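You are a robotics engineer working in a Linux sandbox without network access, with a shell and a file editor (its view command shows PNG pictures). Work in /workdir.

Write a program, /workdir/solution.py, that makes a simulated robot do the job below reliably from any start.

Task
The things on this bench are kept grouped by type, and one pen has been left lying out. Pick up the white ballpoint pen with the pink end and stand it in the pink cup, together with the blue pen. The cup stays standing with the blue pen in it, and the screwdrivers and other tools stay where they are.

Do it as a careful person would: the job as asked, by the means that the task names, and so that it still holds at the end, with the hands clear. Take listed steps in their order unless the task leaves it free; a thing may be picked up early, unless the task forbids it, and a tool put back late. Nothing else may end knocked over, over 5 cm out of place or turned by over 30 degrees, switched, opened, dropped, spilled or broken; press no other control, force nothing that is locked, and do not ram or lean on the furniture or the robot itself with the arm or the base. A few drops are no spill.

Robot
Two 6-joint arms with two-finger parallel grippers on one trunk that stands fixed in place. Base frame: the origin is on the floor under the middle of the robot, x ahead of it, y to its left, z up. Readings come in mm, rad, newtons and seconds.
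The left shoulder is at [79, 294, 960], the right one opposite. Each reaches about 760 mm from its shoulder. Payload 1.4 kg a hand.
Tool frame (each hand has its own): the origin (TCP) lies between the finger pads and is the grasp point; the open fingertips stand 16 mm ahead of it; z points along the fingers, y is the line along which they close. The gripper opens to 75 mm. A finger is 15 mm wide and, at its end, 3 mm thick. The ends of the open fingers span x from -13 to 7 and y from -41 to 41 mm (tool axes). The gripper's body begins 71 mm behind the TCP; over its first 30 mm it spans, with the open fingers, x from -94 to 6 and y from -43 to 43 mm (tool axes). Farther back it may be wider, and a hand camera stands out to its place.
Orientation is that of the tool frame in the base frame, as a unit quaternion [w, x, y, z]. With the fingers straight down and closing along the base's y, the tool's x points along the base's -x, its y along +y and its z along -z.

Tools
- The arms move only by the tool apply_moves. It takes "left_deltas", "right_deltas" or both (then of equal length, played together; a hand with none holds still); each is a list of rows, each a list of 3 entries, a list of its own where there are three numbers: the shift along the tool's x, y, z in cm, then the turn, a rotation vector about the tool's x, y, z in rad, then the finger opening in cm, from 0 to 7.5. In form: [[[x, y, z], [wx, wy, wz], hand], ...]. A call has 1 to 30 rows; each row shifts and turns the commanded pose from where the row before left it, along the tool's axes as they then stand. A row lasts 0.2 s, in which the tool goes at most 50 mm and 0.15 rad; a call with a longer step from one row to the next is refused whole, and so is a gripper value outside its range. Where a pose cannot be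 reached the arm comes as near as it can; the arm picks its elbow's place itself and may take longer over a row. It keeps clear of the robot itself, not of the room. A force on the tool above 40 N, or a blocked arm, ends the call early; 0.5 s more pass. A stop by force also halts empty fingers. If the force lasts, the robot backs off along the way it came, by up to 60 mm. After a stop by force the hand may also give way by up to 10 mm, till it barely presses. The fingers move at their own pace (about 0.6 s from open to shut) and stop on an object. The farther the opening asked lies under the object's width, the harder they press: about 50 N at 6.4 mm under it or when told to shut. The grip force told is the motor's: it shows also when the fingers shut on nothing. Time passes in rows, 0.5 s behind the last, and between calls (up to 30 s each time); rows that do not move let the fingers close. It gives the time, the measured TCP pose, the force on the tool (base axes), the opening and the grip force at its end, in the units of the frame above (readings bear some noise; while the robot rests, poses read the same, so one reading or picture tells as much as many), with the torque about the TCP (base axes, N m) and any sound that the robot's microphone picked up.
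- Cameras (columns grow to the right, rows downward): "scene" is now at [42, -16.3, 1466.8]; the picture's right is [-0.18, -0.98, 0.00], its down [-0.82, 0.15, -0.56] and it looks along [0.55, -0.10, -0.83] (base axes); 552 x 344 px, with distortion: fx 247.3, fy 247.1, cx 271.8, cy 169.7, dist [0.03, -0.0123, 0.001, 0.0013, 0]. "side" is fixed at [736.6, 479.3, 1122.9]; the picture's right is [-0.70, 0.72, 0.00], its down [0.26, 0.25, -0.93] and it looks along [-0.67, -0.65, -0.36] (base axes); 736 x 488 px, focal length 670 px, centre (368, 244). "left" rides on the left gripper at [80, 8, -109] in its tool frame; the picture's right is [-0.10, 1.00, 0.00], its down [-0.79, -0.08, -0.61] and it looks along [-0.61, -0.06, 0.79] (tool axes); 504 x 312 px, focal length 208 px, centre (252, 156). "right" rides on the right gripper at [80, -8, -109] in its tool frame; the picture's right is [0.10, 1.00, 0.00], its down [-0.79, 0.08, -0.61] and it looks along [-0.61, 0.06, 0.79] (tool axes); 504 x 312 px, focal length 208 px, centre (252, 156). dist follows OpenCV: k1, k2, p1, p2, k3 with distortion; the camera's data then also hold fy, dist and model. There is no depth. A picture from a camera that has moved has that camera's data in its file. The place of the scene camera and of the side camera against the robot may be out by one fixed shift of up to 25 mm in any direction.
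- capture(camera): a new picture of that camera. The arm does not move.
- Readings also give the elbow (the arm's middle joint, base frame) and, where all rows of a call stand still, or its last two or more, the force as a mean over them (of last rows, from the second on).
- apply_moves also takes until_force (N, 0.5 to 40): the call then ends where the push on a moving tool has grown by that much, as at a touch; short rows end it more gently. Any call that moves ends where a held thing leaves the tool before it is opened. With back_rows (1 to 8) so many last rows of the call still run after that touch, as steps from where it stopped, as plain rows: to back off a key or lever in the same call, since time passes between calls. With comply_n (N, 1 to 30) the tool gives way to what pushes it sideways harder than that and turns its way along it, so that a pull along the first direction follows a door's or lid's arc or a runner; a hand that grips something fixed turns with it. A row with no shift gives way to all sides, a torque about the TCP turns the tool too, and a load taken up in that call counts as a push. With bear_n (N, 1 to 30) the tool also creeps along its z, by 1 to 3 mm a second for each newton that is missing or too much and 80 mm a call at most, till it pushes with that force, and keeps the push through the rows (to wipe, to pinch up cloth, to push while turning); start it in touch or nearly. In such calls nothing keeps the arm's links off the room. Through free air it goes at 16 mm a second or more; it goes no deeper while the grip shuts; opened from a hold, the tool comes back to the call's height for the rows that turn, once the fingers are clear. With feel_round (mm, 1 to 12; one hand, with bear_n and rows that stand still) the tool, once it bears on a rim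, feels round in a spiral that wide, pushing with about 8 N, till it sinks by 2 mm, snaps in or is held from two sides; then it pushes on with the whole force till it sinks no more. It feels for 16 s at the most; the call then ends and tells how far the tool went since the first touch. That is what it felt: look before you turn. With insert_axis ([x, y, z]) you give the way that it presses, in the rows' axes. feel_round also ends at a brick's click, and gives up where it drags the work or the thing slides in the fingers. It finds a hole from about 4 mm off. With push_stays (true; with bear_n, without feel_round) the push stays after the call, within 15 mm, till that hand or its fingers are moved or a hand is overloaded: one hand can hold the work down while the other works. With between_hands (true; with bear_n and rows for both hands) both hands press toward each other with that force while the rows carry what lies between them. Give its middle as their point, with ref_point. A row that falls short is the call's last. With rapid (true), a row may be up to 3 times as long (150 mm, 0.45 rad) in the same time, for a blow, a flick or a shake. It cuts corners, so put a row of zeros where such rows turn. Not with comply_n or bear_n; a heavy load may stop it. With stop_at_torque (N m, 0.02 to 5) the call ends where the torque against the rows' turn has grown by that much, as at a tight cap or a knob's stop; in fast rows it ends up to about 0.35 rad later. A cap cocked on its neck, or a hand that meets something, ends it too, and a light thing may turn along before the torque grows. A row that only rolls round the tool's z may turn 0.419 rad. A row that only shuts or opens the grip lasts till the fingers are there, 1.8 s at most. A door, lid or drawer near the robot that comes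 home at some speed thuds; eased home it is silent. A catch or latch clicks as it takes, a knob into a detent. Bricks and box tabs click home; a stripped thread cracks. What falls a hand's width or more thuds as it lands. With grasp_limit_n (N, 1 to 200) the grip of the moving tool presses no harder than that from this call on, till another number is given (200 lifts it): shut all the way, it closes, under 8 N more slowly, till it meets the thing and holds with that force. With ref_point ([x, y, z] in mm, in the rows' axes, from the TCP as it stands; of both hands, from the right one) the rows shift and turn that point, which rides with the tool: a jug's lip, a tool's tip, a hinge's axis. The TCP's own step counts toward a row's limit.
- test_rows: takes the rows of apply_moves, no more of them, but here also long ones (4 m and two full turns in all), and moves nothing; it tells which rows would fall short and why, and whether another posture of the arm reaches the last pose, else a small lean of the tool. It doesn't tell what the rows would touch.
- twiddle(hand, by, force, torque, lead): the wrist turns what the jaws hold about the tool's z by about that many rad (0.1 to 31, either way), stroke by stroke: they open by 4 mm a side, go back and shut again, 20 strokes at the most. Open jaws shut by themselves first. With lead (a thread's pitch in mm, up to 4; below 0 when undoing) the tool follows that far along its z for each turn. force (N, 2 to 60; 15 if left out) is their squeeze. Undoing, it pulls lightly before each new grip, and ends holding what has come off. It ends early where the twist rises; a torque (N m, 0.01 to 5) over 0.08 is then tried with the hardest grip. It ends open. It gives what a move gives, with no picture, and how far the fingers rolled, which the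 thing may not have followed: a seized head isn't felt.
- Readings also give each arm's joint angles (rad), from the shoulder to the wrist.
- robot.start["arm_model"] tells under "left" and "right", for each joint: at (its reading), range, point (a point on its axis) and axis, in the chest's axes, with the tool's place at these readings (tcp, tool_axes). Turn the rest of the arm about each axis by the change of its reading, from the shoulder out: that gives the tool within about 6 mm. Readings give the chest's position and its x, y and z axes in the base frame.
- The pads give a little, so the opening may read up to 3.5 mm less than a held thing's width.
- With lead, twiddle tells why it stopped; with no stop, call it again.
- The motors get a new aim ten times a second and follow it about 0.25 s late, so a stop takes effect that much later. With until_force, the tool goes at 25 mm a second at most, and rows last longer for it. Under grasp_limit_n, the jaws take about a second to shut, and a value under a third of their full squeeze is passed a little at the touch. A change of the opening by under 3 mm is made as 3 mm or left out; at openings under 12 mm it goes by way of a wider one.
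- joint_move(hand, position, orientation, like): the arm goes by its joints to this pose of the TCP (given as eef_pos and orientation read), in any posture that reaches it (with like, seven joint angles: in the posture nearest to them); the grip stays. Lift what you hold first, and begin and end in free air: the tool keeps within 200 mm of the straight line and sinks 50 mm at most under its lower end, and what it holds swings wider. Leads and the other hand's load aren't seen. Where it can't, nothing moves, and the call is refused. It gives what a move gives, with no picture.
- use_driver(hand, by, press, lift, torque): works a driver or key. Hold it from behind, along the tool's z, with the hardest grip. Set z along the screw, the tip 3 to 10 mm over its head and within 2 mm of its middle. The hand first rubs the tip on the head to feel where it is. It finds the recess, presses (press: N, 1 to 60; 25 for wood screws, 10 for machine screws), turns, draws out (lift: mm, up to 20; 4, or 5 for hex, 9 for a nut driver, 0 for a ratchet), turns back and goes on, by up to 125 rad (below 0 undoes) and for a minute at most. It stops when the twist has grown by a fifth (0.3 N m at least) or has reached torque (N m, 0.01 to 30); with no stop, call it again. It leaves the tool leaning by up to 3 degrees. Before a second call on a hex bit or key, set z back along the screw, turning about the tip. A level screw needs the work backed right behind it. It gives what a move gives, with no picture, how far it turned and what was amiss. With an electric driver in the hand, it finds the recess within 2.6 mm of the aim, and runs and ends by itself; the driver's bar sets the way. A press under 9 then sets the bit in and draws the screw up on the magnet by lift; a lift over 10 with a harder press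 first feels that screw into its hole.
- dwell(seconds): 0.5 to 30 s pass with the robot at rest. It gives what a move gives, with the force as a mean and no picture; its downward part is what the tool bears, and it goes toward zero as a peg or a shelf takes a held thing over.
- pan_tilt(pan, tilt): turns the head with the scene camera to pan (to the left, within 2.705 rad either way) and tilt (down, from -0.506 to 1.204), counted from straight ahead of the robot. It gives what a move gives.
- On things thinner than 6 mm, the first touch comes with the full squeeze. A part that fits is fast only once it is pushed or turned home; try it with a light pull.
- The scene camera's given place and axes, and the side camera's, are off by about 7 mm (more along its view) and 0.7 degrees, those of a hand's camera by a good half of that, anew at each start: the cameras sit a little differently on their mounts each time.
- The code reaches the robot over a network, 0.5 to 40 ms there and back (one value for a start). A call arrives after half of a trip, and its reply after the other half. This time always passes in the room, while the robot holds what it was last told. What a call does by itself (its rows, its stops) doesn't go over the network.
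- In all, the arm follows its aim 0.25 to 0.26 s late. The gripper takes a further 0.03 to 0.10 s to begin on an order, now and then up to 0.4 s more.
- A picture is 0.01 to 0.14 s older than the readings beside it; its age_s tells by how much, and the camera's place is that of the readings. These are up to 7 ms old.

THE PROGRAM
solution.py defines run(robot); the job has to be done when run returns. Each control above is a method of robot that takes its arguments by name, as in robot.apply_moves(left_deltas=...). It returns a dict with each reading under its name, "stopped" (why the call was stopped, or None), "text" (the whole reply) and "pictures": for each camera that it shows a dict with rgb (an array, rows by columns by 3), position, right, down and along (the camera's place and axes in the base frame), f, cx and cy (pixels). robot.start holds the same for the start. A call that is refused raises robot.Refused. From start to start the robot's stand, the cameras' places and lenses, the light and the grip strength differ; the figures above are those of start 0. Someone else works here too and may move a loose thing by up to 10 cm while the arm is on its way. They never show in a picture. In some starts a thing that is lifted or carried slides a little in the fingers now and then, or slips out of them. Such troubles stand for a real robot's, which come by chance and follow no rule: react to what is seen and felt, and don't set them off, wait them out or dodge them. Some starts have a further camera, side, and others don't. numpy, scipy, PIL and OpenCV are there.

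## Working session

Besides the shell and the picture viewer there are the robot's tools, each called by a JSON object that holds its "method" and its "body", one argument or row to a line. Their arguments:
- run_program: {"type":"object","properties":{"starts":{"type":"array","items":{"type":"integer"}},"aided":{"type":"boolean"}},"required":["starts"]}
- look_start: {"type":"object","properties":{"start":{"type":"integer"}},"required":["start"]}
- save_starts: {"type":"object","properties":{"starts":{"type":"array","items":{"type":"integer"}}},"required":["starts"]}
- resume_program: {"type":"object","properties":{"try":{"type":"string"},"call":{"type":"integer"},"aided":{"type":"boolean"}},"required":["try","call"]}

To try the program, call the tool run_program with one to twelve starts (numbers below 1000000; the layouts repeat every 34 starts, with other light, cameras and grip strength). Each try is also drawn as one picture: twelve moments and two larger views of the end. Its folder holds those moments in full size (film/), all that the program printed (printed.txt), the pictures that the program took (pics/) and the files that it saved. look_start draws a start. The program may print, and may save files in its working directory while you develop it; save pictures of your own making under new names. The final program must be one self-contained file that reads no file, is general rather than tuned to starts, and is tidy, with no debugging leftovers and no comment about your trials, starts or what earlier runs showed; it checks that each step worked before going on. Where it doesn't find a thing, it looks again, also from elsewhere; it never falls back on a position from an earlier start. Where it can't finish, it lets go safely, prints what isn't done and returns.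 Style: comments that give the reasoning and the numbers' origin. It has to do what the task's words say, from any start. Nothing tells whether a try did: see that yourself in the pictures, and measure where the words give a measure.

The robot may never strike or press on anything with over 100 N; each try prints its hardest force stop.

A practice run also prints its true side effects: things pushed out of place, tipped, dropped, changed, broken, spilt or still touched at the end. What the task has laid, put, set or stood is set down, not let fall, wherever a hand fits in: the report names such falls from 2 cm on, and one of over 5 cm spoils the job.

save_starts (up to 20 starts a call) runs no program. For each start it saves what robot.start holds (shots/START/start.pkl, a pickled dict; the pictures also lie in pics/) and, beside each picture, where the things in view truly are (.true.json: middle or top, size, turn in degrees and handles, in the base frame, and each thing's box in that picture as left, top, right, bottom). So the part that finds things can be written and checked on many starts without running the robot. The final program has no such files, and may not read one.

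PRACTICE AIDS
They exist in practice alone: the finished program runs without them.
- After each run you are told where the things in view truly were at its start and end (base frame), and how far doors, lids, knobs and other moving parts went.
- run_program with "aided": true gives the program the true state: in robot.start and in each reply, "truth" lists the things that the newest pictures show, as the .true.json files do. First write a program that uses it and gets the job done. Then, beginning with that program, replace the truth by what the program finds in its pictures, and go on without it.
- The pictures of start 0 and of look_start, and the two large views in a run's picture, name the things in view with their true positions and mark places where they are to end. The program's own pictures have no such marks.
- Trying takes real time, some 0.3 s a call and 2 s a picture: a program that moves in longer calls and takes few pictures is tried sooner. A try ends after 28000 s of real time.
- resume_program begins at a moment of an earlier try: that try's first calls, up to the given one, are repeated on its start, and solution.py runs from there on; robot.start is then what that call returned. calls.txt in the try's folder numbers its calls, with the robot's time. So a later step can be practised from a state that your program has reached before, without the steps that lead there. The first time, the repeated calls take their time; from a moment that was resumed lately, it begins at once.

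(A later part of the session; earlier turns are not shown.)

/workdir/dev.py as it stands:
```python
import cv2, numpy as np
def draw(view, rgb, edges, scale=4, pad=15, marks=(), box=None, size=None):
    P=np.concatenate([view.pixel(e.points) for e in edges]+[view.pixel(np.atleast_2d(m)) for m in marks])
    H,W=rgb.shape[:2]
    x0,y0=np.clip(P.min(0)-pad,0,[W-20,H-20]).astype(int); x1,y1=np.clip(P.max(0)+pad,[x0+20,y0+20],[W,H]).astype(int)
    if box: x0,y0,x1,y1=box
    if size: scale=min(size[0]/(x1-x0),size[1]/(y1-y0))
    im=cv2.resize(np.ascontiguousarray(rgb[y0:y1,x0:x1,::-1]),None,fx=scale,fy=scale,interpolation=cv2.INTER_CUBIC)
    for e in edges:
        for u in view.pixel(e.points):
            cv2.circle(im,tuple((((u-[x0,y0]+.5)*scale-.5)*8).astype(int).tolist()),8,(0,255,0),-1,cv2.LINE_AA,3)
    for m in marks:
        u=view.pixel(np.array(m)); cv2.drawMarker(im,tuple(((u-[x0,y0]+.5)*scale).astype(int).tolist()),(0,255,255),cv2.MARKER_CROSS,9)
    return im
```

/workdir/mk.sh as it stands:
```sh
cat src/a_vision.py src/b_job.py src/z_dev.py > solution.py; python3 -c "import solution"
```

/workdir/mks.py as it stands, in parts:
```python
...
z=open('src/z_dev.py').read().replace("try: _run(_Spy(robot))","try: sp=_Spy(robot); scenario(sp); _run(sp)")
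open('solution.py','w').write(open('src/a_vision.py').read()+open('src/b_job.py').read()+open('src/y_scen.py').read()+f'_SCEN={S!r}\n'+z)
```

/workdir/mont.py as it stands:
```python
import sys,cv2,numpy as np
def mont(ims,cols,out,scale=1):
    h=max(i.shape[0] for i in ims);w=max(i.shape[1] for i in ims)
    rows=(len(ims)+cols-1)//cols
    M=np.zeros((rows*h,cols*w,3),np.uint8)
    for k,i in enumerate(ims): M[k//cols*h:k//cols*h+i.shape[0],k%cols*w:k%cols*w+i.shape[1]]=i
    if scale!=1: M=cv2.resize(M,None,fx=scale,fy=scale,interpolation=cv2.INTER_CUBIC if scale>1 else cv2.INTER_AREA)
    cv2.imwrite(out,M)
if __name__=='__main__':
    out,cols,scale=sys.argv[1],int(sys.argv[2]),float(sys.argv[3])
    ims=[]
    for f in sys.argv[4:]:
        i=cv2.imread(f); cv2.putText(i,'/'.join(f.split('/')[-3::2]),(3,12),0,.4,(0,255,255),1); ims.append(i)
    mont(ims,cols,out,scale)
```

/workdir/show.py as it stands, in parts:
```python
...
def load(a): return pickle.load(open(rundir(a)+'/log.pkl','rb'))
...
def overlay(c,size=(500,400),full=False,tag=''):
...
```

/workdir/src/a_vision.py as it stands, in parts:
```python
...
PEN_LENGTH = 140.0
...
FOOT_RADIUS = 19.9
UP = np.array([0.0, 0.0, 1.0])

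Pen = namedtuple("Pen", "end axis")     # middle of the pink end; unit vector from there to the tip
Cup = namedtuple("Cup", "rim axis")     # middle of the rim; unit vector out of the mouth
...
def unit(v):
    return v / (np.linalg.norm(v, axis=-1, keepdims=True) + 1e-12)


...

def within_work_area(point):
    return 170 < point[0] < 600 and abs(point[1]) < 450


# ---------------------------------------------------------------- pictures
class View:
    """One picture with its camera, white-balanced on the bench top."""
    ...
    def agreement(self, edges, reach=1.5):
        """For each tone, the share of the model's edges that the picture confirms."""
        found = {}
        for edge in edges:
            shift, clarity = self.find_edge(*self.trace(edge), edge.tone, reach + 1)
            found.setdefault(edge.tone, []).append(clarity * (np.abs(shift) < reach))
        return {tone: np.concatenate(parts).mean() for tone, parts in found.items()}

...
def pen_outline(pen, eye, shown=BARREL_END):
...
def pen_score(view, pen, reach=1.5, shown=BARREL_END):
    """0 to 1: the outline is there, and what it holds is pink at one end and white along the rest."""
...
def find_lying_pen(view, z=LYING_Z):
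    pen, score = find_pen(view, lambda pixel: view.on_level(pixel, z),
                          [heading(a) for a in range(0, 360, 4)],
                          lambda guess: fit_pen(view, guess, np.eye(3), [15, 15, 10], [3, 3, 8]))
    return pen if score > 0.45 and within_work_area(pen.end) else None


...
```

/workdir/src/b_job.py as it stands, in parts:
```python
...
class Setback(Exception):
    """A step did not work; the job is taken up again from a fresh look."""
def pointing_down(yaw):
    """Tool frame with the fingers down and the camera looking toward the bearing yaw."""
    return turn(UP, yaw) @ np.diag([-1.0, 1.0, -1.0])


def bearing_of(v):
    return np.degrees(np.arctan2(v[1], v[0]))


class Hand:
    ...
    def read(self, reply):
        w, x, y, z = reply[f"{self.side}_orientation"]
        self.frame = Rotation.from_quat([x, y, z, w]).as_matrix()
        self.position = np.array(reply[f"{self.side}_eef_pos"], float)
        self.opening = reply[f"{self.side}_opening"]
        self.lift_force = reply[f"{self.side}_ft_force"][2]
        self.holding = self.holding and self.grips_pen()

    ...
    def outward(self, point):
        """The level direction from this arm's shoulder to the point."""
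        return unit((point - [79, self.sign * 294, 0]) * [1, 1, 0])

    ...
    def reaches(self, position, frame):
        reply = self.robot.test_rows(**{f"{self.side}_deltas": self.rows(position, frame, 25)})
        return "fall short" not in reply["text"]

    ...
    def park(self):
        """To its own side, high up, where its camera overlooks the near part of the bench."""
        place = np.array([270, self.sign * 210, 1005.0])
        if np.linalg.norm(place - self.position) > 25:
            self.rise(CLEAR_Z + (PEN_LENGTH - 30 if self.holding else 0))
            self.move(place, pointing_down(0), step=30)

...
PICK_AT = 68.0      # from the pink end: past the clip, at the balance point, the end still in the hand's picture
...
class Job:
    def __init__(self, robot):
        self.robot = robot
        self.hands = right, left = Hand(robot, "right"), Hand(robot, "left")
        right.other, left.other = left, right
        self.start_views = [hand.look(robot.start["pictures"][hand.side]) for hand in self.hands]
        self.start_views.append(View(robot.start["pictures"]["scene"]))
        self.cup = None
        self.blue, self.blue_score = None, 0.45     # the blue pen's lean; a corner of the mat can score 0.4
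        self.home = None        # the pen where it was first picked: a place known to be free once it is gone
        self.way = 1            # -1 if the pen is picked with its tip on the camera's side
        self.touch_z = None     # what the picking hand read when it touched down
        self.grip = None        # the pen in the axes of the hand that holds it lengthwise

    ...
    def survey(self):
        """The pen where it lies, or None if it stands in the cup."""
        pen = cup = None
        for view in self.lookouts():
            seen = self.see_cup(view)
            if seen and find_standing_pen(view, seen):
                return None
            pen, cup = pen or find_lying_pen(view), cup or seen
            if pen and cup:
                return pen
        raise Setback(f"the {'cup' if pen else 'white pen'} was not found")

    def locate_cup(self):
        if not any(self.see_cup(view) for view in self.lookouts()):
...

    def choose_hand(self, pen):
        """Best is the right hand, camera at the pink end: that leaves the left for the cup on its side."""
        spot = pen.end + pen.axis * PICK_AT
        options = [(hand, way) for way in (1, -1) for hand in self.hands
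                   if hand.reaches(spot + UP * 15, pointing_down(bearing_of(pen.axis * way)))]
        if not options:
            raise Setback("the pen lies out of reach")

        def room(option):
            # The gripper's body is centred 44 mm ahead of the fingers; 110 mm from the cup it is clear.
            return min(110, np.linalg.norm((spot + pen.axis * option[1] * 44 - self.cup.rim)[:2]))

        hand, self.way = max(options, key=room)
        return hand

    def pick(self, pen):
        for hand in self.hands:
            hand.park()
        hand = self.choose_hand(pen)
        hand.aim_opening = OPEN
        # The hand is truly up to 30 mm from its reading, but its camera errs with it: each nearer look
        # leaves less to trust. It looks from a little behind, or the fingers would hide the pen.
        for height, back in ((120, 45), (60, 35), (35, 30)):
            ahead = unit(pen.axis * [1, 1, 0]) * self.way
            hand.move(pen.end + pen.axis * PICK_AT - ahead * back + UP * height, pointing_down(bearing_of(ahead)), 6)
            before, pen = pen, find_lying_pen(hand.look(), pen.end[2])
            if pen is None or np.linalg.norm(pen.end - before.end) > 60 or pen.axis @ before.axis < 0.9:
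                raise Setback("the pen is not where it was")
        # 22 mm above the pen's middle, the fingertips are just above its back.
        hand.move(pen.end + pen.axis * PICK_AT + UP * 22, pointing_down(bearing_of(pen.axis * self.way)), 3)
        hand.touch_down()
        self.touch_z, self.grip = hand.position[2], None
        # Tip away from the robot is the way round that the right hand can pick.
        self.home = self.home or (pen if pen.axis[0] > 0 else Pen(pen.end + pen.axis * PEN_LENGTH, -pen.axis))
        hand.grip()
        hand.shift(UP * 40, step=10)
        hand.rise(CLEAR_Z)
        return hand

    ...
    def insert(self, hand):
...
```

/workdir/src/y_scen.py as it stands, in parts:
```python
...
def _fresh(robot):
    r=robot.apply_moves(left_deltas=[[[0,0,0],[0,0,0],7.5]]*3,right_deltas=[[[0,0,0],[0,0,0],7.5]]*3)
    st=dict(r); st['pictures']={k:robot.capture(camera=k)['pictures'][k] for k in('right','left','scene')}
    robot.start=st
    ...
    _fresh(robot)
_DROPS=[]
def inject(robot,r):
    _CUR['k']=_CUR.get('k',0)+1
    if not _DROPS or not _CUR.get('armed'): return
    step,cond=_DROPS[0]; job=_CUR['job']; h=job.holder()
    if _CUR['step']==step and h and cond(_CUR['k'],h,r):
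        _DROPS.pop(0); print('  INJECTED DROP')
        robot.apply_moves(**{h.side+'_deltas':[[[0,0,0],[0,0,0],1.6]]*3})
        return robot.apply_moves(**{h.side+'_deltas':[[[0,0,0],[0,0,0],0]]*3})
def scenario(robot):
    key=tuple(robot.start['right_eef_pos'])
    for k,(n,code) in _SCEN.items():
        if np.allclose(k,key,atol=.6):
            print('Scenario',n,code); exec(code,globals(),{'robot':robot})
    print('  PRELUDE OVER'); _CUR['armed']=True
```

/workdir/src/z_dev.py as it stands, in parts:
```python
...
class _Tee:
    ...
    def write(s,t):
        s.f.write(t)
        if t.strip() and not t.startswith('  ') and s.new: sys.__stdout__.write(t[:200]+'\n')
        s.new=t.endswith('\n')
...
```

```bash
cd /workdir; sed -n '/PRELUDE OVER/,$p' runs/014_start26/trace.txt | sed 's/ CUP=.*//' | cut -c1-150 | grep -v "mount" | grep -B12 -m1 "Setback" ; sed -n '/PRELUDE OVER/,$p' runs/014_start26/trace.txt | grep "==\|Setb\|lying\|held" | cut -c1-120; grep -B4 -A6 INJECT runs/014_start31/trace.txt runs/014_start30/trace.txt -h | sed 's/ CUP=.*//' | cut -c1-150; grep "lying_pen end" runs/014_start31/trace.txt | tail -3; grep -h "PEN=" runs/014_start30/trace.txt | sed 's/.*PEN=//;s/ CUP.*//' | uniq | head -8
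```

```text
  == pick
  #45 test every row is in reach
  #46 test every row is in reach
  #47 test right hand would fall short: row 13, 14, 15, 16, 17, 18, 19, 20, 21, 22, 23, 24, 25 (row 13: joint 6 at its en
  #48 test every row is in reach
  #49 t49.6 l n25 [330.0, 33.2, 896.5] F[0.2, -0.2, 1.5] op33.6 
  #50 CAP6 left PEN=[302.0, 28.0, 768.0]/-80.0/90
   > find_lying_pen end [229.0, 24.4, 775.4] axis [0.986, 0.169, 0.001] tip [367.0, 48.0, 775.6]
  #51 t50.7 l n4 [328.9, 33.9, 881.2] F[-1.4, -0.2, 1.3] op33.6  left hand out of reach, approached as far as the arm can: row 2 (row 2: joint 6 at it
  #52 t51.6 l n3 [328.1, 33.3, 867.1] F[0.7, 0.0, 1.8] op33.6  left hand out of reach, approached as far as the arm can: row 2 (row 2: joint 6 at its 
  #53 t52.3 l n2 [327.2, 34.7, 859.0] F[2.0, -1.9, 1.6] op33.6  left hand out of reach, approached as far as the arm can: row 1 (row 1: joint 6 at its
  #54 t53.0 l n2 [327.1, 35.2, 855.1] F[0.5, 0.4, 1.8] op33.6  left hand out of reach, approached as far as the arm can: row 1 (row 1: joint 6 at its 
Setback: the left arm did not get to its aim.
  == survey
   > find_lying_pen None
   > find_lying_pen end [220.4, 11.8, 773.8] axis [0.979, 0.201, -0.013] tip [357.5, 40.0, 772.0]
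  == pick
   > find_lying_pen end [229.0, 24.4, 775.4] axis [0.986, 0.169, 0.001] tip [367.0, 48.0, 775.6]
Setback: the left arm did not get to its aim.
  == recover
  == survey
   > find_lying_pen None
   > find_lying_pen end [220.7, 12.4, 772.4] axis [0.98, 0.2, -0.016] tip [357.8, 40.4, 770.2]
  == pick
   > find_lying_pen end [228.7, 23.9, 774.6] axis [0.986, 0.167, -0.002] tip [366.7, 47.3, 774.4]
Setback: the left arm did not get to its aim.
  == recover
  == survey
   > find_lying_pen end [233.2, 34.4, 766.6] axis [0.992, 0.1, 0.071] tip [372.1, 48.5, 776.4]
  == pick
   > find_lying_pen end [232.3, 22.2, 759.9] axis [0.985, 0.167, 0.039] tip [370.2, 45.6, 765.3]
   > find_lying_pen end [233.6, 20.0, 764.4] axis [0.985, 0.169, 0.014] tip [371.5, 43.7, 766.3]
   > find_lying_pen end [233.4, 19.5, 766.9] axis [0.985, 0.17, 0.001] tip [371.4, 43.2, 767.1]
  == hand_over
  == measure_grip
   > find_held_pen end [244.9, 120.3, 1037.0] axis [0.071, -0.08, -0.994] tip [254.9, 109.1, 897.8]
  == insert
  == survey
  #46 t45.1 r n12 [275.1, -208.8, 1007.0] F[5.0, 1.2, 3.3] op34.0 
   grip Pen(end=array([ -7.08001126,   0.        , -10.62436965]), axis=array([0.2923717 , 0.        , 0.95630476]))
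  == measure_grip
  #47 test every row is in reach
  INJECTED DROP
  #48 t51.4 l n13 [290.5, -1.5, 944.5] F[-0.6, -0.2, 0.4] op0.2 
Setback: the pen slipped out of the fingers.
  == recover
  #49 t52.5 l n2 [290.5, -1.5, 944.5] F[0.0, -0.2, 0.5] op34.2 
  #50 t53.9 l n4 [276.3, 18.8, 991.3] F[-0.4, 0.1, -3.1] op34.2 
  #51 t56.2 l n9 [269.2, 209.9, 1008.1] F[1.7, -0.9, 0.5] op34.2 
--
  #29 t30.4 l n10 [254.4, 65.2, 965.0] F[1.3, 0.7, 0.7] op40.0 
  #30 CAP4 left PEN=[299.0, -43.0, 887.0]/-174.0/55
   > find_mount_error [-2.44, -0.74, 0.39] 0.88
   > find_offered_pen end [280.3, 11.6, 931.6] axis [0.287, -0.766, -0.576] tip [320.5, -95.6, 851.1]
  INJECTED DROP
  #31 t34.5 l n3 [264.5, 28.0, 939.0] F[-2.0, 2.7, -0.3] op40.0 
Setback: the pen slipped out of the fingers.
  == recover
  #32 t35.6 r n2 [301.5, -50.3, 892.8] F[3.1, 1.4, 0.4] op34.0 
  #33 t37.0 r n4 [310.5, -83.9, 938.9] F[-0.6, -0.1, -3.4] op34.0 
  #34 t39.9 r n12 [273.2, -207.7, 1007.5] F[5.1, 1.7, 1.9] op34.0 
   > find_lying_pen end [551.2, -286.8, 768.4] axis [0.95, -0.303, -0.069] tip [684.2, -329.2, 758.7]
   > find_lying_pen end [548.6, -286.3, 767.5] axis [0.957, -0.289, 0.022] tip [682.6, -326.7, 770.6]
   > find_lying_pen end [551.1, -286.6, 768.8] axis [0.949, -0.307, -0.077] tip [683.9, -329.6, 758.1]
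[301.0, -57.0, 768.0]/-90.0/90
[299.0, -43.0, 887.0]/-174.0/55
[299.0, -40.0, 774.0]/-162.0/95
[297.0, -53.0, 883.0]/-172.0/62
[301.0, -17.0, 879.0]/103.0/7
[265.0, 131.0, 966.0]/116.0/8
[339.0, 105.0, 918.0]/122.0/7
[339.0, 105.0, 899.0]/121.0/7
```

```bash
cd /workdir; grep -B3 "lying_pen end \[5" runs/014_start31/trace.txt | grep CAP | cut -c1-30; python3 - <<'E'
import sys,pickle; sys.path.insert(0,'src')
from a_vision import *
from show import *
L=load('14s31'); ims=[]
for i,c in enumerate(L):
    for n,o,org,a in c['finds']:
        if n=='find_lying_pen' and o is not None:
            v=View(c['pic'],c.get('cast')); v.origin=org; print(i,c['cam'],np.round(o[0]),round(float(pen_score(v,Pen(*o))),2),v.agreement(pen_outline(Pen(*o),v.origin)))
            if o[0][0]>500 and len(ims)<2: ims.append(overlay(c,(504,312),True)); ims.append(overlay(dict(c,finds=[(n,o,org,a)]),(504,312)))
mont(ims[:2],2,'v/a.png')
E
```

```text
0 right [224. -34. 764.] 1.0 {'magenta': np.float32(1.0), 'white': np.float32(1.0)}
1 right [226. -42. 767.] 1.0 {'magenta': np.float32(1.0), 'white': np.float32(1.0)}
2 right [226. -44. 771.] 1.0 {'magenta': np.float32(1.0), 'white': np.float32(1.0)}
14 scene [ 549. -286.  771.] 0.51 {'magenta': np.float32(0.6853731), 'white': np.float32(0.85106385)}
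35 scene [ 551. -287.  768.] 0.62 {'magenta': np.float32(0.72689307), 'white': np.float32(0.78093004)}
65 scene [ 549. -286.  767.] 0.59 {'magenta': np.float32(0.7277604), 'white': np.float32(0.7834859)}
68 scene [ 551. -287.  769.] 0.67 {'magenta': np.float32(0.7684747), 'white': np.float32(0.81682324)}
```

View /workdir/v/a.png

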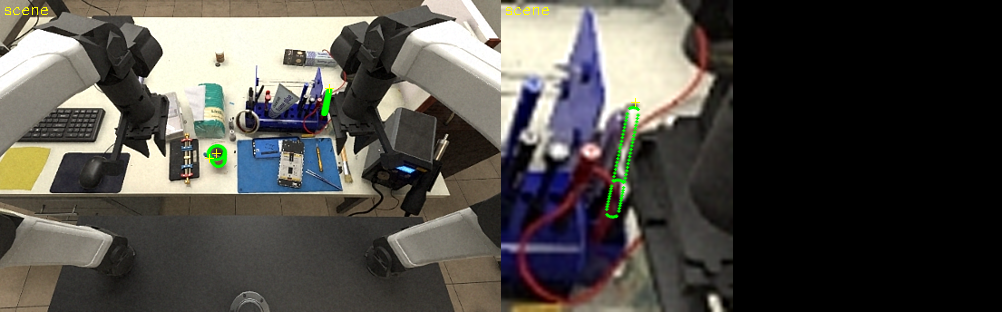

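```bash
cd /workdir; python3 - <<'E'
p='src/a_vision.py'; s=open(p).read()
s=s.replace('''def within_work_area(point):
    return 170 < point[0] < 600 and abs(point[1]) < 450
''','''def within_work_area(point):
    """Ahead of the trunk and within the 510 mm, on the level, that a downward hand reaches from its shoulder."""
    return point[0] > 170 and np.hypot(point[0] - SHOULDER[0], abs(point[1]) - SHOULDER[1]) < 510
''')
s=s.replace('''UP = np.array([0.0, 0.0, 1.0])
''','''UP = np.array([0.0, 0.0, 1.0])
SHOULDER = np.array([79.0, 294.0, 960.0])       # the left one
''')
s=s.replace("return pen if score > 0.45 and within_work_area(pen.end) else None","return pen if score > 0.45 and within_work_area(pen.end + pen.axis * PEN_LENGTH / 2) else None")
open(p,'w').write(s)
p='src/b_job.py'; s=open(p).read()
s=s.replace("unit((point - [79, self.sign * 294, 0]) * [1, 1, 0])","unit((point - SHOULDER * [1, self.sign, 1]) * [1, 1, 0])")
s=s.replace('''        # Tip away from the robot is the way round that the right hand can pick.
        self.home = self.home or (pen if pen.axis[0] > 0 else Pen(pen.end + pen.axis * PEN_LENGTH, -pen.axis))
''','')
s=s.replace('''            if pen and cup:
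                return pen
''','''            if pen and cup:
                # Tip away from the robot is the way round that either hand can pick.
                self.home = self.home or (pen if pen.axis[0] > 0 else Pen(pen.end + pen.axis * PEN_LENGTH, -pen.axis))
                return pen
''')
s=s.replace("where it was first picked","where it was first seen")
old=s[s.index('    def choose_hand'):s.index('    def pick(self')]
new='''    def choose_hand(self, pen):
        """Best is the right hand, camera at the pink end: that leaves the left for the cup on its side."""
        spot = pen.end + pen.axis * PICK_AT
        tops = [self.cup.rim] + ([] if self.blue is None else [self.cup.rim + self.blue * 35])

        def crowded(way):
            # The gripper's body spans x from -94 to 6 and y +-43; the cup and the blue cap need 15 mm beyond.
            frame = pointing_down(bearing_of(pen.axis * way))
            return any(np.all(np.abs((top - spot) @ frame[:, :2] - [-44, 0]) < [65, 58]) for top in tops)

        for self.way in sorted((1, -1), key=crowded):
            for hand in self.hands:
                # Nearer looks may still turn the aim by some degrees.
                if all(hand.reaches(spot + UP * 15, pointing_down(bearing_of(pen.axis * self.way) + spare))
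                       for spare in (-10, 10)):
                    return hand
        raise Setback("the pen lies out of reach")

'''
s=s.replace(old,new)
open(p,'w').write(s)
p='src/y_scen.py'; s=open(p).read()
s=s.replace('''    if not _DROPS or not _CUR.get('armed'): return
''','''    if _LATE and _CUR.get('armed') and _CUR['step']==_LATE[0][0]:
        code=_LATE.pop(0)[1]; keep=dict(_CUR); _CUR['armed']=False; sp=_CUR['spy']
        j=Job(sp)
        for h in j.hands: h.read(r)
        for h in j.hands: h.park()
        _fresh(sp); exec(code,globals(),{'robot':sp}); print('  LATE MOVE OVER')
        _CUR.update(keep); return sp.start
    if not _DROPS or not _CUR.get('armed'): return
''').replace("_DROPS=[]","_DROPS=[]; _LATE=[]").replace("    key=tuple(","    _CUR['spy']=robot; key=tuple(")
open(p,'w').write(s)
E
sh mk.sh; python3 -c "import solution"
```

```text
(no output)
```

{"method": "run_program", "body": {
  "starts": [100,101,102,103,104,105,106,107,108,109,110,111],
  "aided": true
}}

```text
start 100: the program ran to its end; ended at 69 s after 65 calls; force stops 0; side effects: none; picture: runs/015_start100/film.png
truly, at the start (base frame, mm): ballpoint pen middle [301.0, -57.0, 768.0], turned -90.0 degrees; cup top [360.0, 100.0, 764.0], turned -90.0 degrees; gel pen middle [354.0, 113.0, 815.0], turned -96.0 degrees; pen cup middle [360.0, 100.0, 790.0], turned -90.0 degrees; near holder jaw middle [334.0, 200.0, 776.0], slid to 0.0 (shut -18.0, open 18.0); near clamp screw middle [286.0, 193.0, 772.0], turned to -0.0 degrees (shut -3240.0, open 3240.0); ribbon cable middle [339.0, -133.0, 774.0], turned -99.0 degrees; phone battery middle [344.0, -136.0, 773.0], turned -99.0 degrees; speaker module middle [282.0, -126.0, 771.0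], turned -99.0 degrees; opened phone middle [351.0, -137.0, 772.0], turned -99.0 degrees; board holder middle [368.0, 215.0, 770.0], turned -83.0 degrees; far holder jaw middle [403.0, 208.0, 776.0], slid to 0.0 (shut -18.0, open 18.0); glue tube middle [503.0, -105.0, 867.0], turned -90.0 degrees; repair mat middle [351.0, -124.0, 761.0], turned -88.0 degrees; board cover middle [406.0, -146.0, 779.0], turned -99.0 degrees; dropper cap middle [448.0, 57.0, 809.0], turned -90.0 degrees
truly, at the end (base frame, mm): ballpoint pen middle [343.0, 109.0, 826.0], turned 130.0 degrees; cup top [360.0, 100.0, 764.0], turned -90.0 degrees; temperature down key middle [293.0, -373.0, 868.0], slid to -0.0 (shut 0.0, open 2.0); gel pen middle [356.0, 113.0, 814.0], turned -96.0 degrees; temperature up key middle [283.0, -395.0, 868.0], slid to -0.0 (shut 0.0, open 2.0); near clamp screw middle [286.0, 193.0, 772.0], turned to -0.0 degrees (shut -3240.0, open 3240.0); near holder jaw middle [334.0, 200.0, 776.0], slid to 0.0 (shut -18.0, open 18.0); air flow dial middle [283.0, -382.0, 834.0], turned to 120.0 degrees (shut 0.0, open 240.0); leg of the blue tweezers middle [286.0, -242.0, 768.0], turned to -0.0 degrees (shut 0.0, open 4.0); tweezers middle [294.0, -237.0, 768.0], turned -123.0 degrees; warm preset key middle [270.0, -424.0, 868.0], slid to -0.0 (shut 0.0, open 2.0); speaker module middle [282.0, -126.0, 771.0], turned -99.0 degrees; ribbon cable middle [339.0, -134.0, 774.0], turned -99.0 degrees; phone battery middle [344.0, -136.0, 773.0], turned -99.0 degrees; board holder middle [368.0, 215.0, 770.0], turned -83.0 degrees; precision screwdriver middle [376.0, -231.0, 768.0], turned -90.0 degrees
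truly, parts that move: near holder jaw slides from -18 (shut) to 18 (open) mm: 0 at the start, 0 to 0 on the way, 0 at the end; near clamp screw turns from -3240 (shut) to 3240 (open) degrees: -0 at the start, -0 to -0 on the way, -0 at the end; far holder jaw slides from -18 (shut) to 18 (open) mm: 0 at the start, 0 to 0 on the way, 0 at the end; temperature down key slides from 0 (shut) to 2 (open) mm: -0 at the start, -0 to -0 on the way, -0 at the end; temperature up key slides from 0 (shut) to 2 (open) mm: -0 at the start, -0 to -0 on the way, -0 at the end; leg of the blue tweezers turns from 0 (shut) to 4 (open) degrees: -0 at the start, -0 to -0 on the way, -0 at the end; air flow dial turns from 0 (shut) to 240 (open) degrees: 120 at the start, 120 to 120 on the way, 120 at the end; warm preset key slides from 0 (shut) to 2 (open) mm: -0 at the start, -0 to -0 on the way, -0 at the end
Done: the white pen stands in the cup with the blue pen.

start 101: the program ran to its end; ended at 62 s after 62 calls; force stops 0; side effects: none; picture: runs/015_start101/film.png
truly, at the start (base frame, mm): ballpoint pen middle [301.0, -57.0, 768.0], turned -90.0 degrees; cup top [360.0, 100.0, 764.0], turned -90.0 degrees; gel pen middle [354.0, 113.0, 815.0], turned -96.0 degrees; pen cup middle [360.0, 100.0, 790.0], turned -90.0 degrees; near holder jaw middle [334.0, 200.0, 776.0], slid to 0.0 (shut -18.0, open 18.0); near clamp screw middle [286.0, 193.0, 772.0], turned to -0.0 degrees (shut -3240.0, open 3240.0); board holder middle [368.0, 215.0, 770.0], turned -83.0 degrees; ribbon cable middle [339.0, -133.0, 774.0], turned -99.0 degrees; far holder jaw middle [403.0, 208.0, 776.0], slid to 0.0 (shut -18.0, open 18.0); phone battery middle [344.0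, -136.0, 773.0], turned -99.0 degrees; speaker module middle [282.0, -126.0, 771.0], turned -99.0 degrees; opened phone middle [351.0, -137.0, 772.0], turned -99.0 degrees; dropper cap middle [448.0, 57.0, 809.0], turned -90.0 degrees; repair mat middle [351.0, -124.0, 761.0], turned -88.0 degrees; board cover middle [406.0, -146.0, 779.0], turned -99.0 degrees; glue tube middle [503.0, -105.0, 867.0], turned -90.0 degrees
truly, at the end (base frame, mm): ballpoint pen middle [342.0, 106.0, 826.0], turned 121.0 degrees; cup top [360.0, 100.0, 764.0], turned -90.0 degrees; temperature down key middle [293.0, -373.0, 868.0], slid to -0.0 (shut 0.0, open 2.0); gel pen middle [354.0, 113.0, 815.0], turned -96.0 degrees; temperature up key middle [283.0, -395.0, 868.0], slid to -0.0 (shut 0.0, open 2.0); near clamp screw middle [286.0, 193.0, 772.0], turned to -0.0 degrees (shut -3240.0, open 3240.0); near holder jaw middle [334.0, 200.0, 776.0], slid to 0.0 (shut -18.0, open 18.0); leg of the blue tweezers middle [286.0, -242.0, 768.0], turned to -0.0 degrees (shut 0.0, open 4.0); tweezers middle [294.0, -237.0, 768.0], turned -123.0 degrees; air flow dial middle [283.0, -382.0, 834.0], turned to 120.0 degrees (shut 0.0, open 240.0); speaker module middle [282.0, -126.0, 771.0], turned -99.0 degrees; ribbon cable middle [339.0, -133.0, 774.0], turned -99.0 degrees; phone battery middle [344.0, -136.0, 773.0], turned -99.0 degrees; precision screwdriver middle [376.0, -231.0, 768.0], turned -90.0 degrees; warm preset key middle [270.0, -424.0, 868.0], slid to -0.0 (shut 0.0, open 2.0); volume key middle [358.0, -200.0, 764.0], turned -90.0 degrees
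truly, parts that move: near holder jaw slides from -18 (shut) to 18 (open) mm: 0 at the start, 0 to 0 on the way, 0 at the end; near clamp screw turns from -3240 (shut) to 3240 (open) degrees: -0 at the start, -0 to -0 on the way, -0 at the end; far holder jaw slides from -18 (shut) to 18 (open) mm: 0 at the start, 0 to 0 on the way, 0 at the end; temperature down key slides from 0 (shut) to 2 (open) mm: -0 at the start, -0 to -0 on the way, -0 at the end; temperature up key slides from 0 (shut) to 2 (open) mm: -0 at the start, -0 to -0 on the way, -0 at the end; leg of the blue tweezers turns from 0 (shut) to 4 (open) degrees: -0 at the start, -0 to -0 on the way, -0 at the end; far clamp screw turns from -3240 (shut) to 3240 (open) degrees: 0 at the start, 0 to 0 on the way, 0 at the end; air flow dial turns from 0 (shut) to 240 (open) degrees: 120 at the start, 120 to 120 on the way, 120 at the end
Done: the white pen stands in the cup with the blue pen.

start 102: the program ran to its end; ended at 61 s after 62 calls; force stops 0; side effects: none; picture: runs/015_start102/film.png
truly, at the start (base frame, mm): ballpoint pen middle [351.0, -7.0, 768.0], turned -90.0 degrees; cup top [410.0, 150.0, 764.0], turned -90.0 degrees; near clamp screw middle [336.0, 243.0, 772.0], turned to -0.0 degrees (shut -3240.0, open 3240.0); gel pen middle [404.0, 162.0, 815.0], turned -96.0 degrees; near holder jaw middle [384.0, 250.0, 776.0], slid to 0.0 (shut -18.0, open 18.0); speaker module middle [332.0, -76.0, 771.0], turned -99.0 degrees; pen cup middle [410.0, 150.0, 790.0], turned -90.0 degrees; board holder middle [418.0, 265.0, 770.0], turned -83.0 degrees; ribbon cable middle [389.0, -83.0, 774.0], turned -99.0 degrees; phone battery middle [394.0, -86.0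, 773.0], turned -99.0 degrees; far holder jaw middle [453.0, 258.0, 776.0], slid to 0.0 (shut -18.0, open 18.0); opened phone middle [401.0, -87.0, 772.0], turned -99.0 degrees; repair mat middle [401.0, -74.0, 761.0], turned -88.0 degrees; leg of the blue tweezers middle [336.0, -192.0, 768.0], turned to -0.0 degrees (shut 0.0, open 4.0); tweezers middle [344.0, -187.0, 768.0], turned -123.0 degrees; far clamp screw middle [502.0, 265.0, 772.0], turned to 0.0 degrees (shut -3240.0, open 3240.0)
truly, at the end (base frame, mm): ballpoint pen middle [391.0, 155.0, 826.0], turned 132.0 degrees; cup top [410.0, 150.0, 764.0], turned -90.0 degrees; temperature down key middle [343.0, -323.0, 868.0], slid to -0.0 (shut 0.0, open 2.0); temperature up key middle [333.0, -345.0, 868.0], slid to -0.0 (shut 0.0, open 2.0); air flow dial middle [333.0, -332.0, 834.0], turned to 120.0 degrees (shut 0.0, open 240.0); warm preset key middle [320.0, -374.0, 868.0], slid to -0.0 (shut 0.0, open 2.0); gel pen middle [405.0, 163.0, 815.0], turned -95.0 degrees; near clamp screw middle [336.0, 243.0, 772.0], turned to -0.0 degrees (shut -3240.0, open 3240.0); tweezers middle [344.0, -187.0, 768.0], turned -123.0 degrees; leg of the blue tweezers middle [336.0, -192.0, 768.0], turned to -0.0 degrees (shut 0.0, open 4.0); station power switch middle [318.0, -373.0, 829.0], turned to 12.0 degrees (shut -12.0, open 12.0); near holder jaw middle [384.0, 250.0, 776.0], slid to 0.0 (shut -18.0, open 18.0); pen cup middle [410.0, 150.0, 790.0], turned -90.0 degrees; glue wad middle [381.0, -244.0, 763.0], turned -92.0 degrees; speaker module middle [332.0, -76.0, 771.0], turned -99.0 degrees; tape scrap middle [369.0, 127.0, 760.0], turned -90.0 degrees
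truly, parts that move: near clamp screw turns from -3240 (shut) to 3240 (open) degrees: -0 at the start, -0 to -0 on the way, -0 at the end; near holder jaw slides from -18 (shut) to 18 (open) mm: 0 at the start, 0 to 0 on the way, 0 at the end; far holder jaw slides from -18 (shut) to 18 (open) mm: 0 at the start, 0 to 0 on the way, 0 at the end; leg of the blue tweezers turns from 0 (shut) to 4 (open) degrees: -0 at the start, -0 to -0 on the way, -0 at the end; far clamp screw turns from -3240 (shut) to 3240 (open) degrees: 0 at the start, 0 to 0 on the way, 0 at the end; temperature down key slides from 0 (shut) to 2 (open) mm: -0 at the start, -0 to -0 on the way, -0 at the end; temperature up key slides from 0 (shut) to 2 (open) mm: -0 at the start, -0 to -0 on the way, -0 at the end; air flow dial turns from 0 (shut) to 240 (open) degrees: 120 at the start, 120 to 120 on the way, 120 at the end
Done: the white pen stands in the cup with the blue pen.

start 103: the program ran to its end; ended at 62 s after 60 calls; force stops 0; side effects: none; picture: runs/015_start103/film.png
truly, at the start (base frame, mm): ballpoint pen middle [351.0, -107.0, 768.0], turned -90.0 degrees; cup top [410.0, 50.0, 764.0], turned -90.0 degrees; gel pen middle [404.0, 63.0, 815.0], turned -96.0 degrees; near clamp screw middle [336.0, 143.0, 772.0], turned to -0.0 degrees (shut -3240.0, open 3240.0); speaker module middle [332.0, -176.0, 771.0], turned -99.0 degrees; pen cup middle [410.0, 50.0, 790.0], turned -90.0 degrees; near holder jaw middle [384.0, 150.0, 776.0], slid to 0.0 (shut -18.0, open 18.0); ribbon cable middle [389.0, -183.0, 774.0], turned -99.0 degrees; phone battery middle [394.0, -186.0, 773.0], turned -99.0 degrees; opened phone middle [401.0, -187.0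, 772.0], turned -99.0 degrees; repair mat middle [401.0, -174.0, 761.0], turned -88.0 degrees; board holder middle [417.0, 165.0, 770.0], turned -83.0 degrees; far holder jaw middle [453.0, 158.0, 776.0], slid to 0.0 (shut -18.0, open 18.0); leg of the blue tweezers middle [336.0, -292.0, 768.0], turned to -0.0 degrees (shut 0.0, open 4.0); board cover middle [456.0, -196.0, 779.0], turned -99.0 degrees; tweezers middle [344.0, -287.0, 768.0], turned -123.0 degrees
truly, at the end (base frame, mm): ballpoint pen middle [392.0, 58.0, 826.0], turned 125.0 degrees; cup top [410.0, 50.0, 764.0], turned -90.0 degrees; speaker module middle [332.0, -176.0, 771.0], turned -99.0 degrees; near clamp screw middle [336.0, 143.0, 772.0], turned to -0.0 degrees (shut -3240.0, open 3240.0); ribbon cable middle [389.0, -183.0, 774.0], turned -99.0 degrees; phone battery middle [394.0, -186.0, 773.0], turned -99.0 degrees; near holder jaw middle [384.0, 150.0, 776.0], slid to 0.0 (shut -18.0, open 18.0); leg of the blue tweezers middle [336.0, -292.0, 768.0], turned to -0.0 degrees (shut 0.0, open 4.0); tweezers middle [344.0, -287.0, 768.0], turned -123.0 degrees; temperature down key middle [343.0, -423.0, 868.0], slid to -0.0 (shut 0.0, open 2.0); gel pen middle [404.0, 63.0, 815.0], turned -97.0 degrees; opened phone middle [401.0, -187.0, 772.0], turned -99.0 degrees; repair mat middle [401.0, -174.0, 761.0], turned -88.0 degrees; temperature up key middle [333.0, -444.0, 868.0], slid to -0.0 (shut 0.0, open 2.0); board holder middle [417.0, 165.0, 770.0], turned -83.0 degrees; precision screwdriver middle [426.0, -281.0, 768.0], turned -90.0 degrees
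truly, parts that move: near clamp screw turns from -3240 (shut) to 3240 (open) degrees: -0 at the start, -0 to -0 on the way, -0 at the end; near holder jaw slides from -18 (shut) to 18 (open) mm: 0 at the start, 0 to 0 on the way, 0 at the end; far holder jaw slides from -18 (shut) to 18 (open) mm: 0 at the start, 0 to 0 on the way, 0 at the end; leg of the blue tweezers turns from 0 (shut) to 4 (open) degrees: -0 at the start, -0 to -0 on the way, -0 at the end; temperature down key slides from 0 (shut) to 2 (open) mm: -0 at the start, -0 to -0 on the way, -0 at the end; temperature up key slides from 0 (shut) to 2 (open) mm: -0 at the start, -0 to -0 on the way, -0 at the end; far clamp screw turns from -3240 (shut) to 3240 (open) degrees: 0 at the start, 0 to 0 on the way, 0 at the end
Done: the white pen stands in the cup with the blue pen.

start 104: the program ran to its end; ended at 64 s after 64 calls; force stops 0; side effects: none; picture: runs/015_start104/film.png
truly, at the start (base frame, mm): ballpoint pen middle [301.0, -57.0, 768.0], turned -90.0 degrees; cup top [360.0, 100.0, 764.0], turned -90.0 degrees; gel pen middle [354.0, 113.0, 815.0], turned -96.0 degrees; pen cup middle [360.0, 100.0, 790.0], turned -90.0 degrees; ribbon cable middle [339.0, -133.0, 774.0], turned -99.0 degrees; phone battery middle [344.0, -136.0, 773.0], turned -99.0 degrees; speaker module middle [282.0, -126.0, 771.0], turned -99.0 degrees; opened phone middle [351.0, -137.0, 772.0], turned -99.0 degrees; near holder jaw middle [334.0, 200.0, 776.0], slid to 0.0 (shut -18.0, open 18.0); near clamp screw middle [286.0, 193.0, 772.0], turned to -0.0 degrees (shut -3240.0, open 3240.0); repair mat middle [351.0, -124.0, 761.0], turned -88.0 degrees; board cover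 middle [406.0, -146.0, 779.0], turned -99.0 degrees; dropper cap middle [448.0, 57.0, 809.0], turned -90.0 degrees; board holder middle [368.0, 215.0, 770.0], turned -83.0 degrees; far holder jaw middle [403.0, 208.0, 776.0], slid to 0.0 (shut -18.0, open 18.0); leg of the blue tweezers middle [286.0, -242.0, 768.0], turned to -0.0 degrees (shut 0.0, open 4.0)
truly, at the end (base frame, mm): ballpoint pen middle [342.0, 108.0, 826.0], turned 132.0 degrees; cup top [359.0, 100.0, 764.0], turned -90.0 degrees; temperature down key middle [293.0, -373.0, 868.0], slid to -0.0 (shut 0.0, open 2.0); temperature up key middle [283.0, -395.0, 868.0], slid to -0.0 (shut 0.0, open 2.0); gel pen middle [354.0, 112.0, 814.0], turned -93.0 degrees; near clamp screw middle [286.0, 193.0, 772.0], turned to -0.0 degrees (shut -3240.0, open 3240.0); near holder jaw middle [334.0, 200.0, 776.0], slid to 0.0 (shut -18.0, open 18.0); leg of the blue tweezers middle [286.0, -242.0, 768.0], turned to -0.0 degrees (shut 0.0, open 4.0); air flow dial middle [283.0, -382.0, 834.0], turned to 120.0 degrees (shut 0.0, open 240.0); tweezers middle [294.0, -237.0, 768.0], turned -123.0 degrees; speaker module middle [282.0, -126.0, 771.0], turned -99.0 degrees; warm preset key middle [270.0, -424.0, 868.0], slid to -0.0 (shut 0.0, open 2.0); ribbon cable middle [339.0, -134.0, 774.0], turned -99.0 degrees; phone battery middle [344.0, -136.0, 773.0], turned -99.0 degrees; precision screwdriver middle [376.0, -231.0, 768.0], turned -90.0 degrees; opened phone middle [351.0, -137.0, 772.0], turned -99.0 degrees
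truly, parts that move: near holder jaw slides from -18 (shut) to 18 (open) mm: 0 at the start, 0 to 0 on the way, 0 at the end; near clamp screw turns from -3240 (shut) to 3240 (open) degrees: -0 at the start, -0 to -0 on the way, -0 at the end; far holder jaw slides from -18 (shut) to 18 (open) mm: 0 at the start, 0 to 0 on the way, 0 at the end; leg of the blue tweezers turns from 0 (shut) to 4 (open) degrees: -0 at the start, -0 to -0 on the way, -0 at the end; temperature down key slides from 0 (shut) to 2 (open) mm: -0 at the start, -0 to -0 on the way, -0 at the end; temperature up key slides from 0 (shut) to 2 (open) mm: -0 at the start, -0 to -0 on the way, -0 at the end; air flow dial turns from 0 (shut) to 240 (open) degrees: 120 at the start, 120 to 120 on the way, 120 at the end; warm preset key slides from 0 (shut) to 2 (open) mm: -0 at the start, -0 to -0 on the way, -0 at the end
Done: the white pen stands in the cup with the blue pen.

start 105: the program ran to its end; ended at 67 s after 65 calls; force stops 0; side effects: none; picture: runs/015_start105/film.png
truly, at the start (base frame, mm): ballpoint pen middle [351.0, -7.0, 768.0], turned -90.0 degrees; cup top [410.0, 150.0, 764.0], turned -90.0 degrees; speaker module middle [332.0, -76.0, 771.0], turned -99.0 degrees; ribbon cable middle [389.0, -83.0, 774.0], turned -99.0 degrees; phone battery middle [394.0, -86.0, 773.0], turned -99.0 degrees; gel pen middle [404.0, 162.0, 815.0], turned -96.0 degrees; opened phone middle [401.0, -87.0, 772.0], turned -99.0 degrees; leg of the blue tweezers middle [336.0, -192.0, 768.0], turned to -0.0 degrees (shut 0.0, open 4.0); repair mat middle [401.0, -74.0, 761.0], turned -88.0 degrees; tweezers middle [344.0, -187.0, 768.0], turned -123.0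 degrees; near clamp screw middle [336.0, 243.0, 772.0], turned to -0.0 degrees (shut -3240.0, open 3240.0); near holder jaw middle [384.0, 250.0, 776.0], slid to 0.0 (shut -18.0, open 18.0); board cover middle [456.0, -96.0, 779.0], turned -99.0 degrees; pen cup middle [410.0, 150.0, 790.0], turned -90.0 degrees; precision screwdriver middle [426.0, -181.0, 768.0], turned -90.0 degrees; board holder middle [418.0, 265.0, 770.0], turned -83.0 degrees
truly, at the end (base frame, mm): ballpoint pen middle [391.0, 155.0, 826.0], turned 150.0 degrees; cup top [410.0, 150.0, 764.0], turned -90.0 degrees; temperature down key middle [343.0, -323.0, 868.0], slid to -0.0 (shut 0.0, open 2.0); temperature up key middle [333.0, -345.0, 868.0], slid to -0.0 (shut 0.0, open 2.0); warm preset key middle [320.0, -374.0, 868.0], slid to -0.0 (shut 0.0, open 2.0); air flow dial middle [333.0, -332.0, 834.0], turned to 120.0 degrees (shut 0.0, open 240.0); gel pen middle [405.0, 163.0, 815.0], turned -84.0 degrees; station power switch middle [318.0, -373.0, 829.0], turned to 12.0 degrees (shut -12.0, open 12.0); near clamp screw middle [336.0, 243.0, 772.0], turned to -0.0 degrees (shut -3240.0, open 3240.0); tweezers middle [344.0, -187.0, 768.0], turned -123.0 degrees; leg of the blue tweezers middle [336.0, -192.0, 768.0], turned to -0.0 degrees (shut 0.0, open 4.0); near holder jaw middle [384.0, 250.0, 776.0], slid to 0.0 (shut -18.0, open 18.0); pen cup middle [410.0, 150.0, 790.0], turned -90.0 degrees; glue wad middle [381.0, -243.0, 763.0], turned -91.0 degrees; hot air station middle [388.0, -401.0, 843.0], turned -114.0 degrees; hot air handpiece middle [330.0, -438.0, 854.0], turned -108.0 degrees
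truly, parts that move: leg of the blue tweezers turns from 0 (shut) to 4 (open) degrees: -0 at the start, -0 to -0 on the way, -0 at the end; near clamp screw turns from -3240 (shut) to 3240 (open) degrees: -0 at the start, -0 to -0 on the way, -0 at the end; near holder jaw slides from -18 (shut) to 18 (open) mm: 0 at the start, 0 to 0 on the way, 0 at the end; temperature down key slides from 0 (shut) to 2 (open) mm: -0 at the start, -0 to -0 on the way, -0 at the end; temperature up key slides from 0 (shut) to 2 (open) mm: -0 at the start, -0 to -0 on the way, -0 at the end; warm preset key slides from 0 (shut) to 2 (open) mm: -0 at the start, -0 to -0 on the way, -0 at the end; air flow dial turns from 0 (shut) to 240 (open) degrees: 120 at the start, 120 to 120 on the way, 120 at the end; station power switch turns from -12 (shut) to 12 (open) degrees: 12 at the start, 12 to 12 on the way, 12 at the end
Done: the white pen stands in the cup with the blue pen.

start 106: the program ran to its end; ended at 66 s after 65 calls; force stops 0; side effects: none; picture: runs/015_start106/film.png
truly, at the start (base frame, mm): ballpoint pen middle [351.0, -107.0, 768.0], turned -90.0 degrees; cup top [410.0, 50.0, 764.0], turned -90.0 degrees; gel pen middle [404.0, 62.0, 815.0], turned -96.0 degrees; near clamp screw middle [336.0, 143.0, 772.0], turned to -0.0 degrees (shut -3240.0, open 3240.0); ribbon cable middle [389.0, -183.0, 774.0], turned -99.0 degrees; phone battery middle [394.0, -186.0, 773.0], turned -99.0 degrees; opened phone middle [401.0, -187.0, 772.0], turned -99.0 degrees; near holder jaw middle [384.0, 150.0, 776.0], slid to 0.0 (shut -18.0, open 18.0); precision screwdriver middle [426.0, -281.0, 768.0], turned -90.0 degrees; board cover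 middle [456.0, -196.0, 779.0], turned -99.0 degrees; speaker module middle [332.0, -176.0, 771.0], turned -99.0 degrees; leg of the blue tweezers middle [336.0, -292.0, 768.0], turned to -0.0 degrees (shut 0.0, open 4.0); pentalobe screwdriver middle [552.0, -241.0, 842.0], turned -90.0 degrees; cross screwdriver middle [553.0, -218.0, 849.0], turned -90.0 degrees; tweezers middle [344.0, -287.0, 768.0], turned -123.0 degrees; tri-point screwdriver middle [552.0, -263.0, 842.0], turned -90.0 degrees
truly, at the end (base frame, mm): ballpoint pen middle [393.0, 59.0, 826.0], turned -133.0 degrees; cup top [410.0, 50.0, 764.0], turned -90.0 degrees; speaker module middle [332.0, -176.0, 771.0], turned -99.0 degrees; near clamp screw middle [336.0, 143.0, 772.0], turned to -0.0 degrees (shut -3240.0, open 3240.0); leg of the blue tweezers middle [336.0, -292.0, 768.0], turned to -0.0 degrees (shut 0.0, open 4.0); ribbon cable middle [389.0, -184.0, 774.0], turned -99.0 degrees; temperature down key middle [343.0, -423.0, 868.0], slid to -0.0 (shut 0.0, open 2.0); phone battery middle [394.0, -186.0, 773.0], turned -99.0 degrees; tweezers middle [344.0, -287.0, 768.0], turned -123.0 degrees; near holder jaw middle [384.0, 150.0, 776.0], slid to 0.0 (shut -18.0, open 18.0); opened phone middle [401.0, -187.0, 772.0], turned -99.0 degrees; gel pen middle [404.0, 62.0, 815.0], turned -97.0 degrees; temperature up key middle [333.0, -445.0, 868.0], slid to -0.0 (shut 0.0, open 2.0); repair mat middle [401.0, -174.0, 761.0], turned -88.0 degrees; air flow dial middle [333.0, -432.0, 834.0], turned to 120.0 degrees (shut 0.0, open 240.0); board holder middle [418.0, 165.0, 770.0], turned -83.0 degrees
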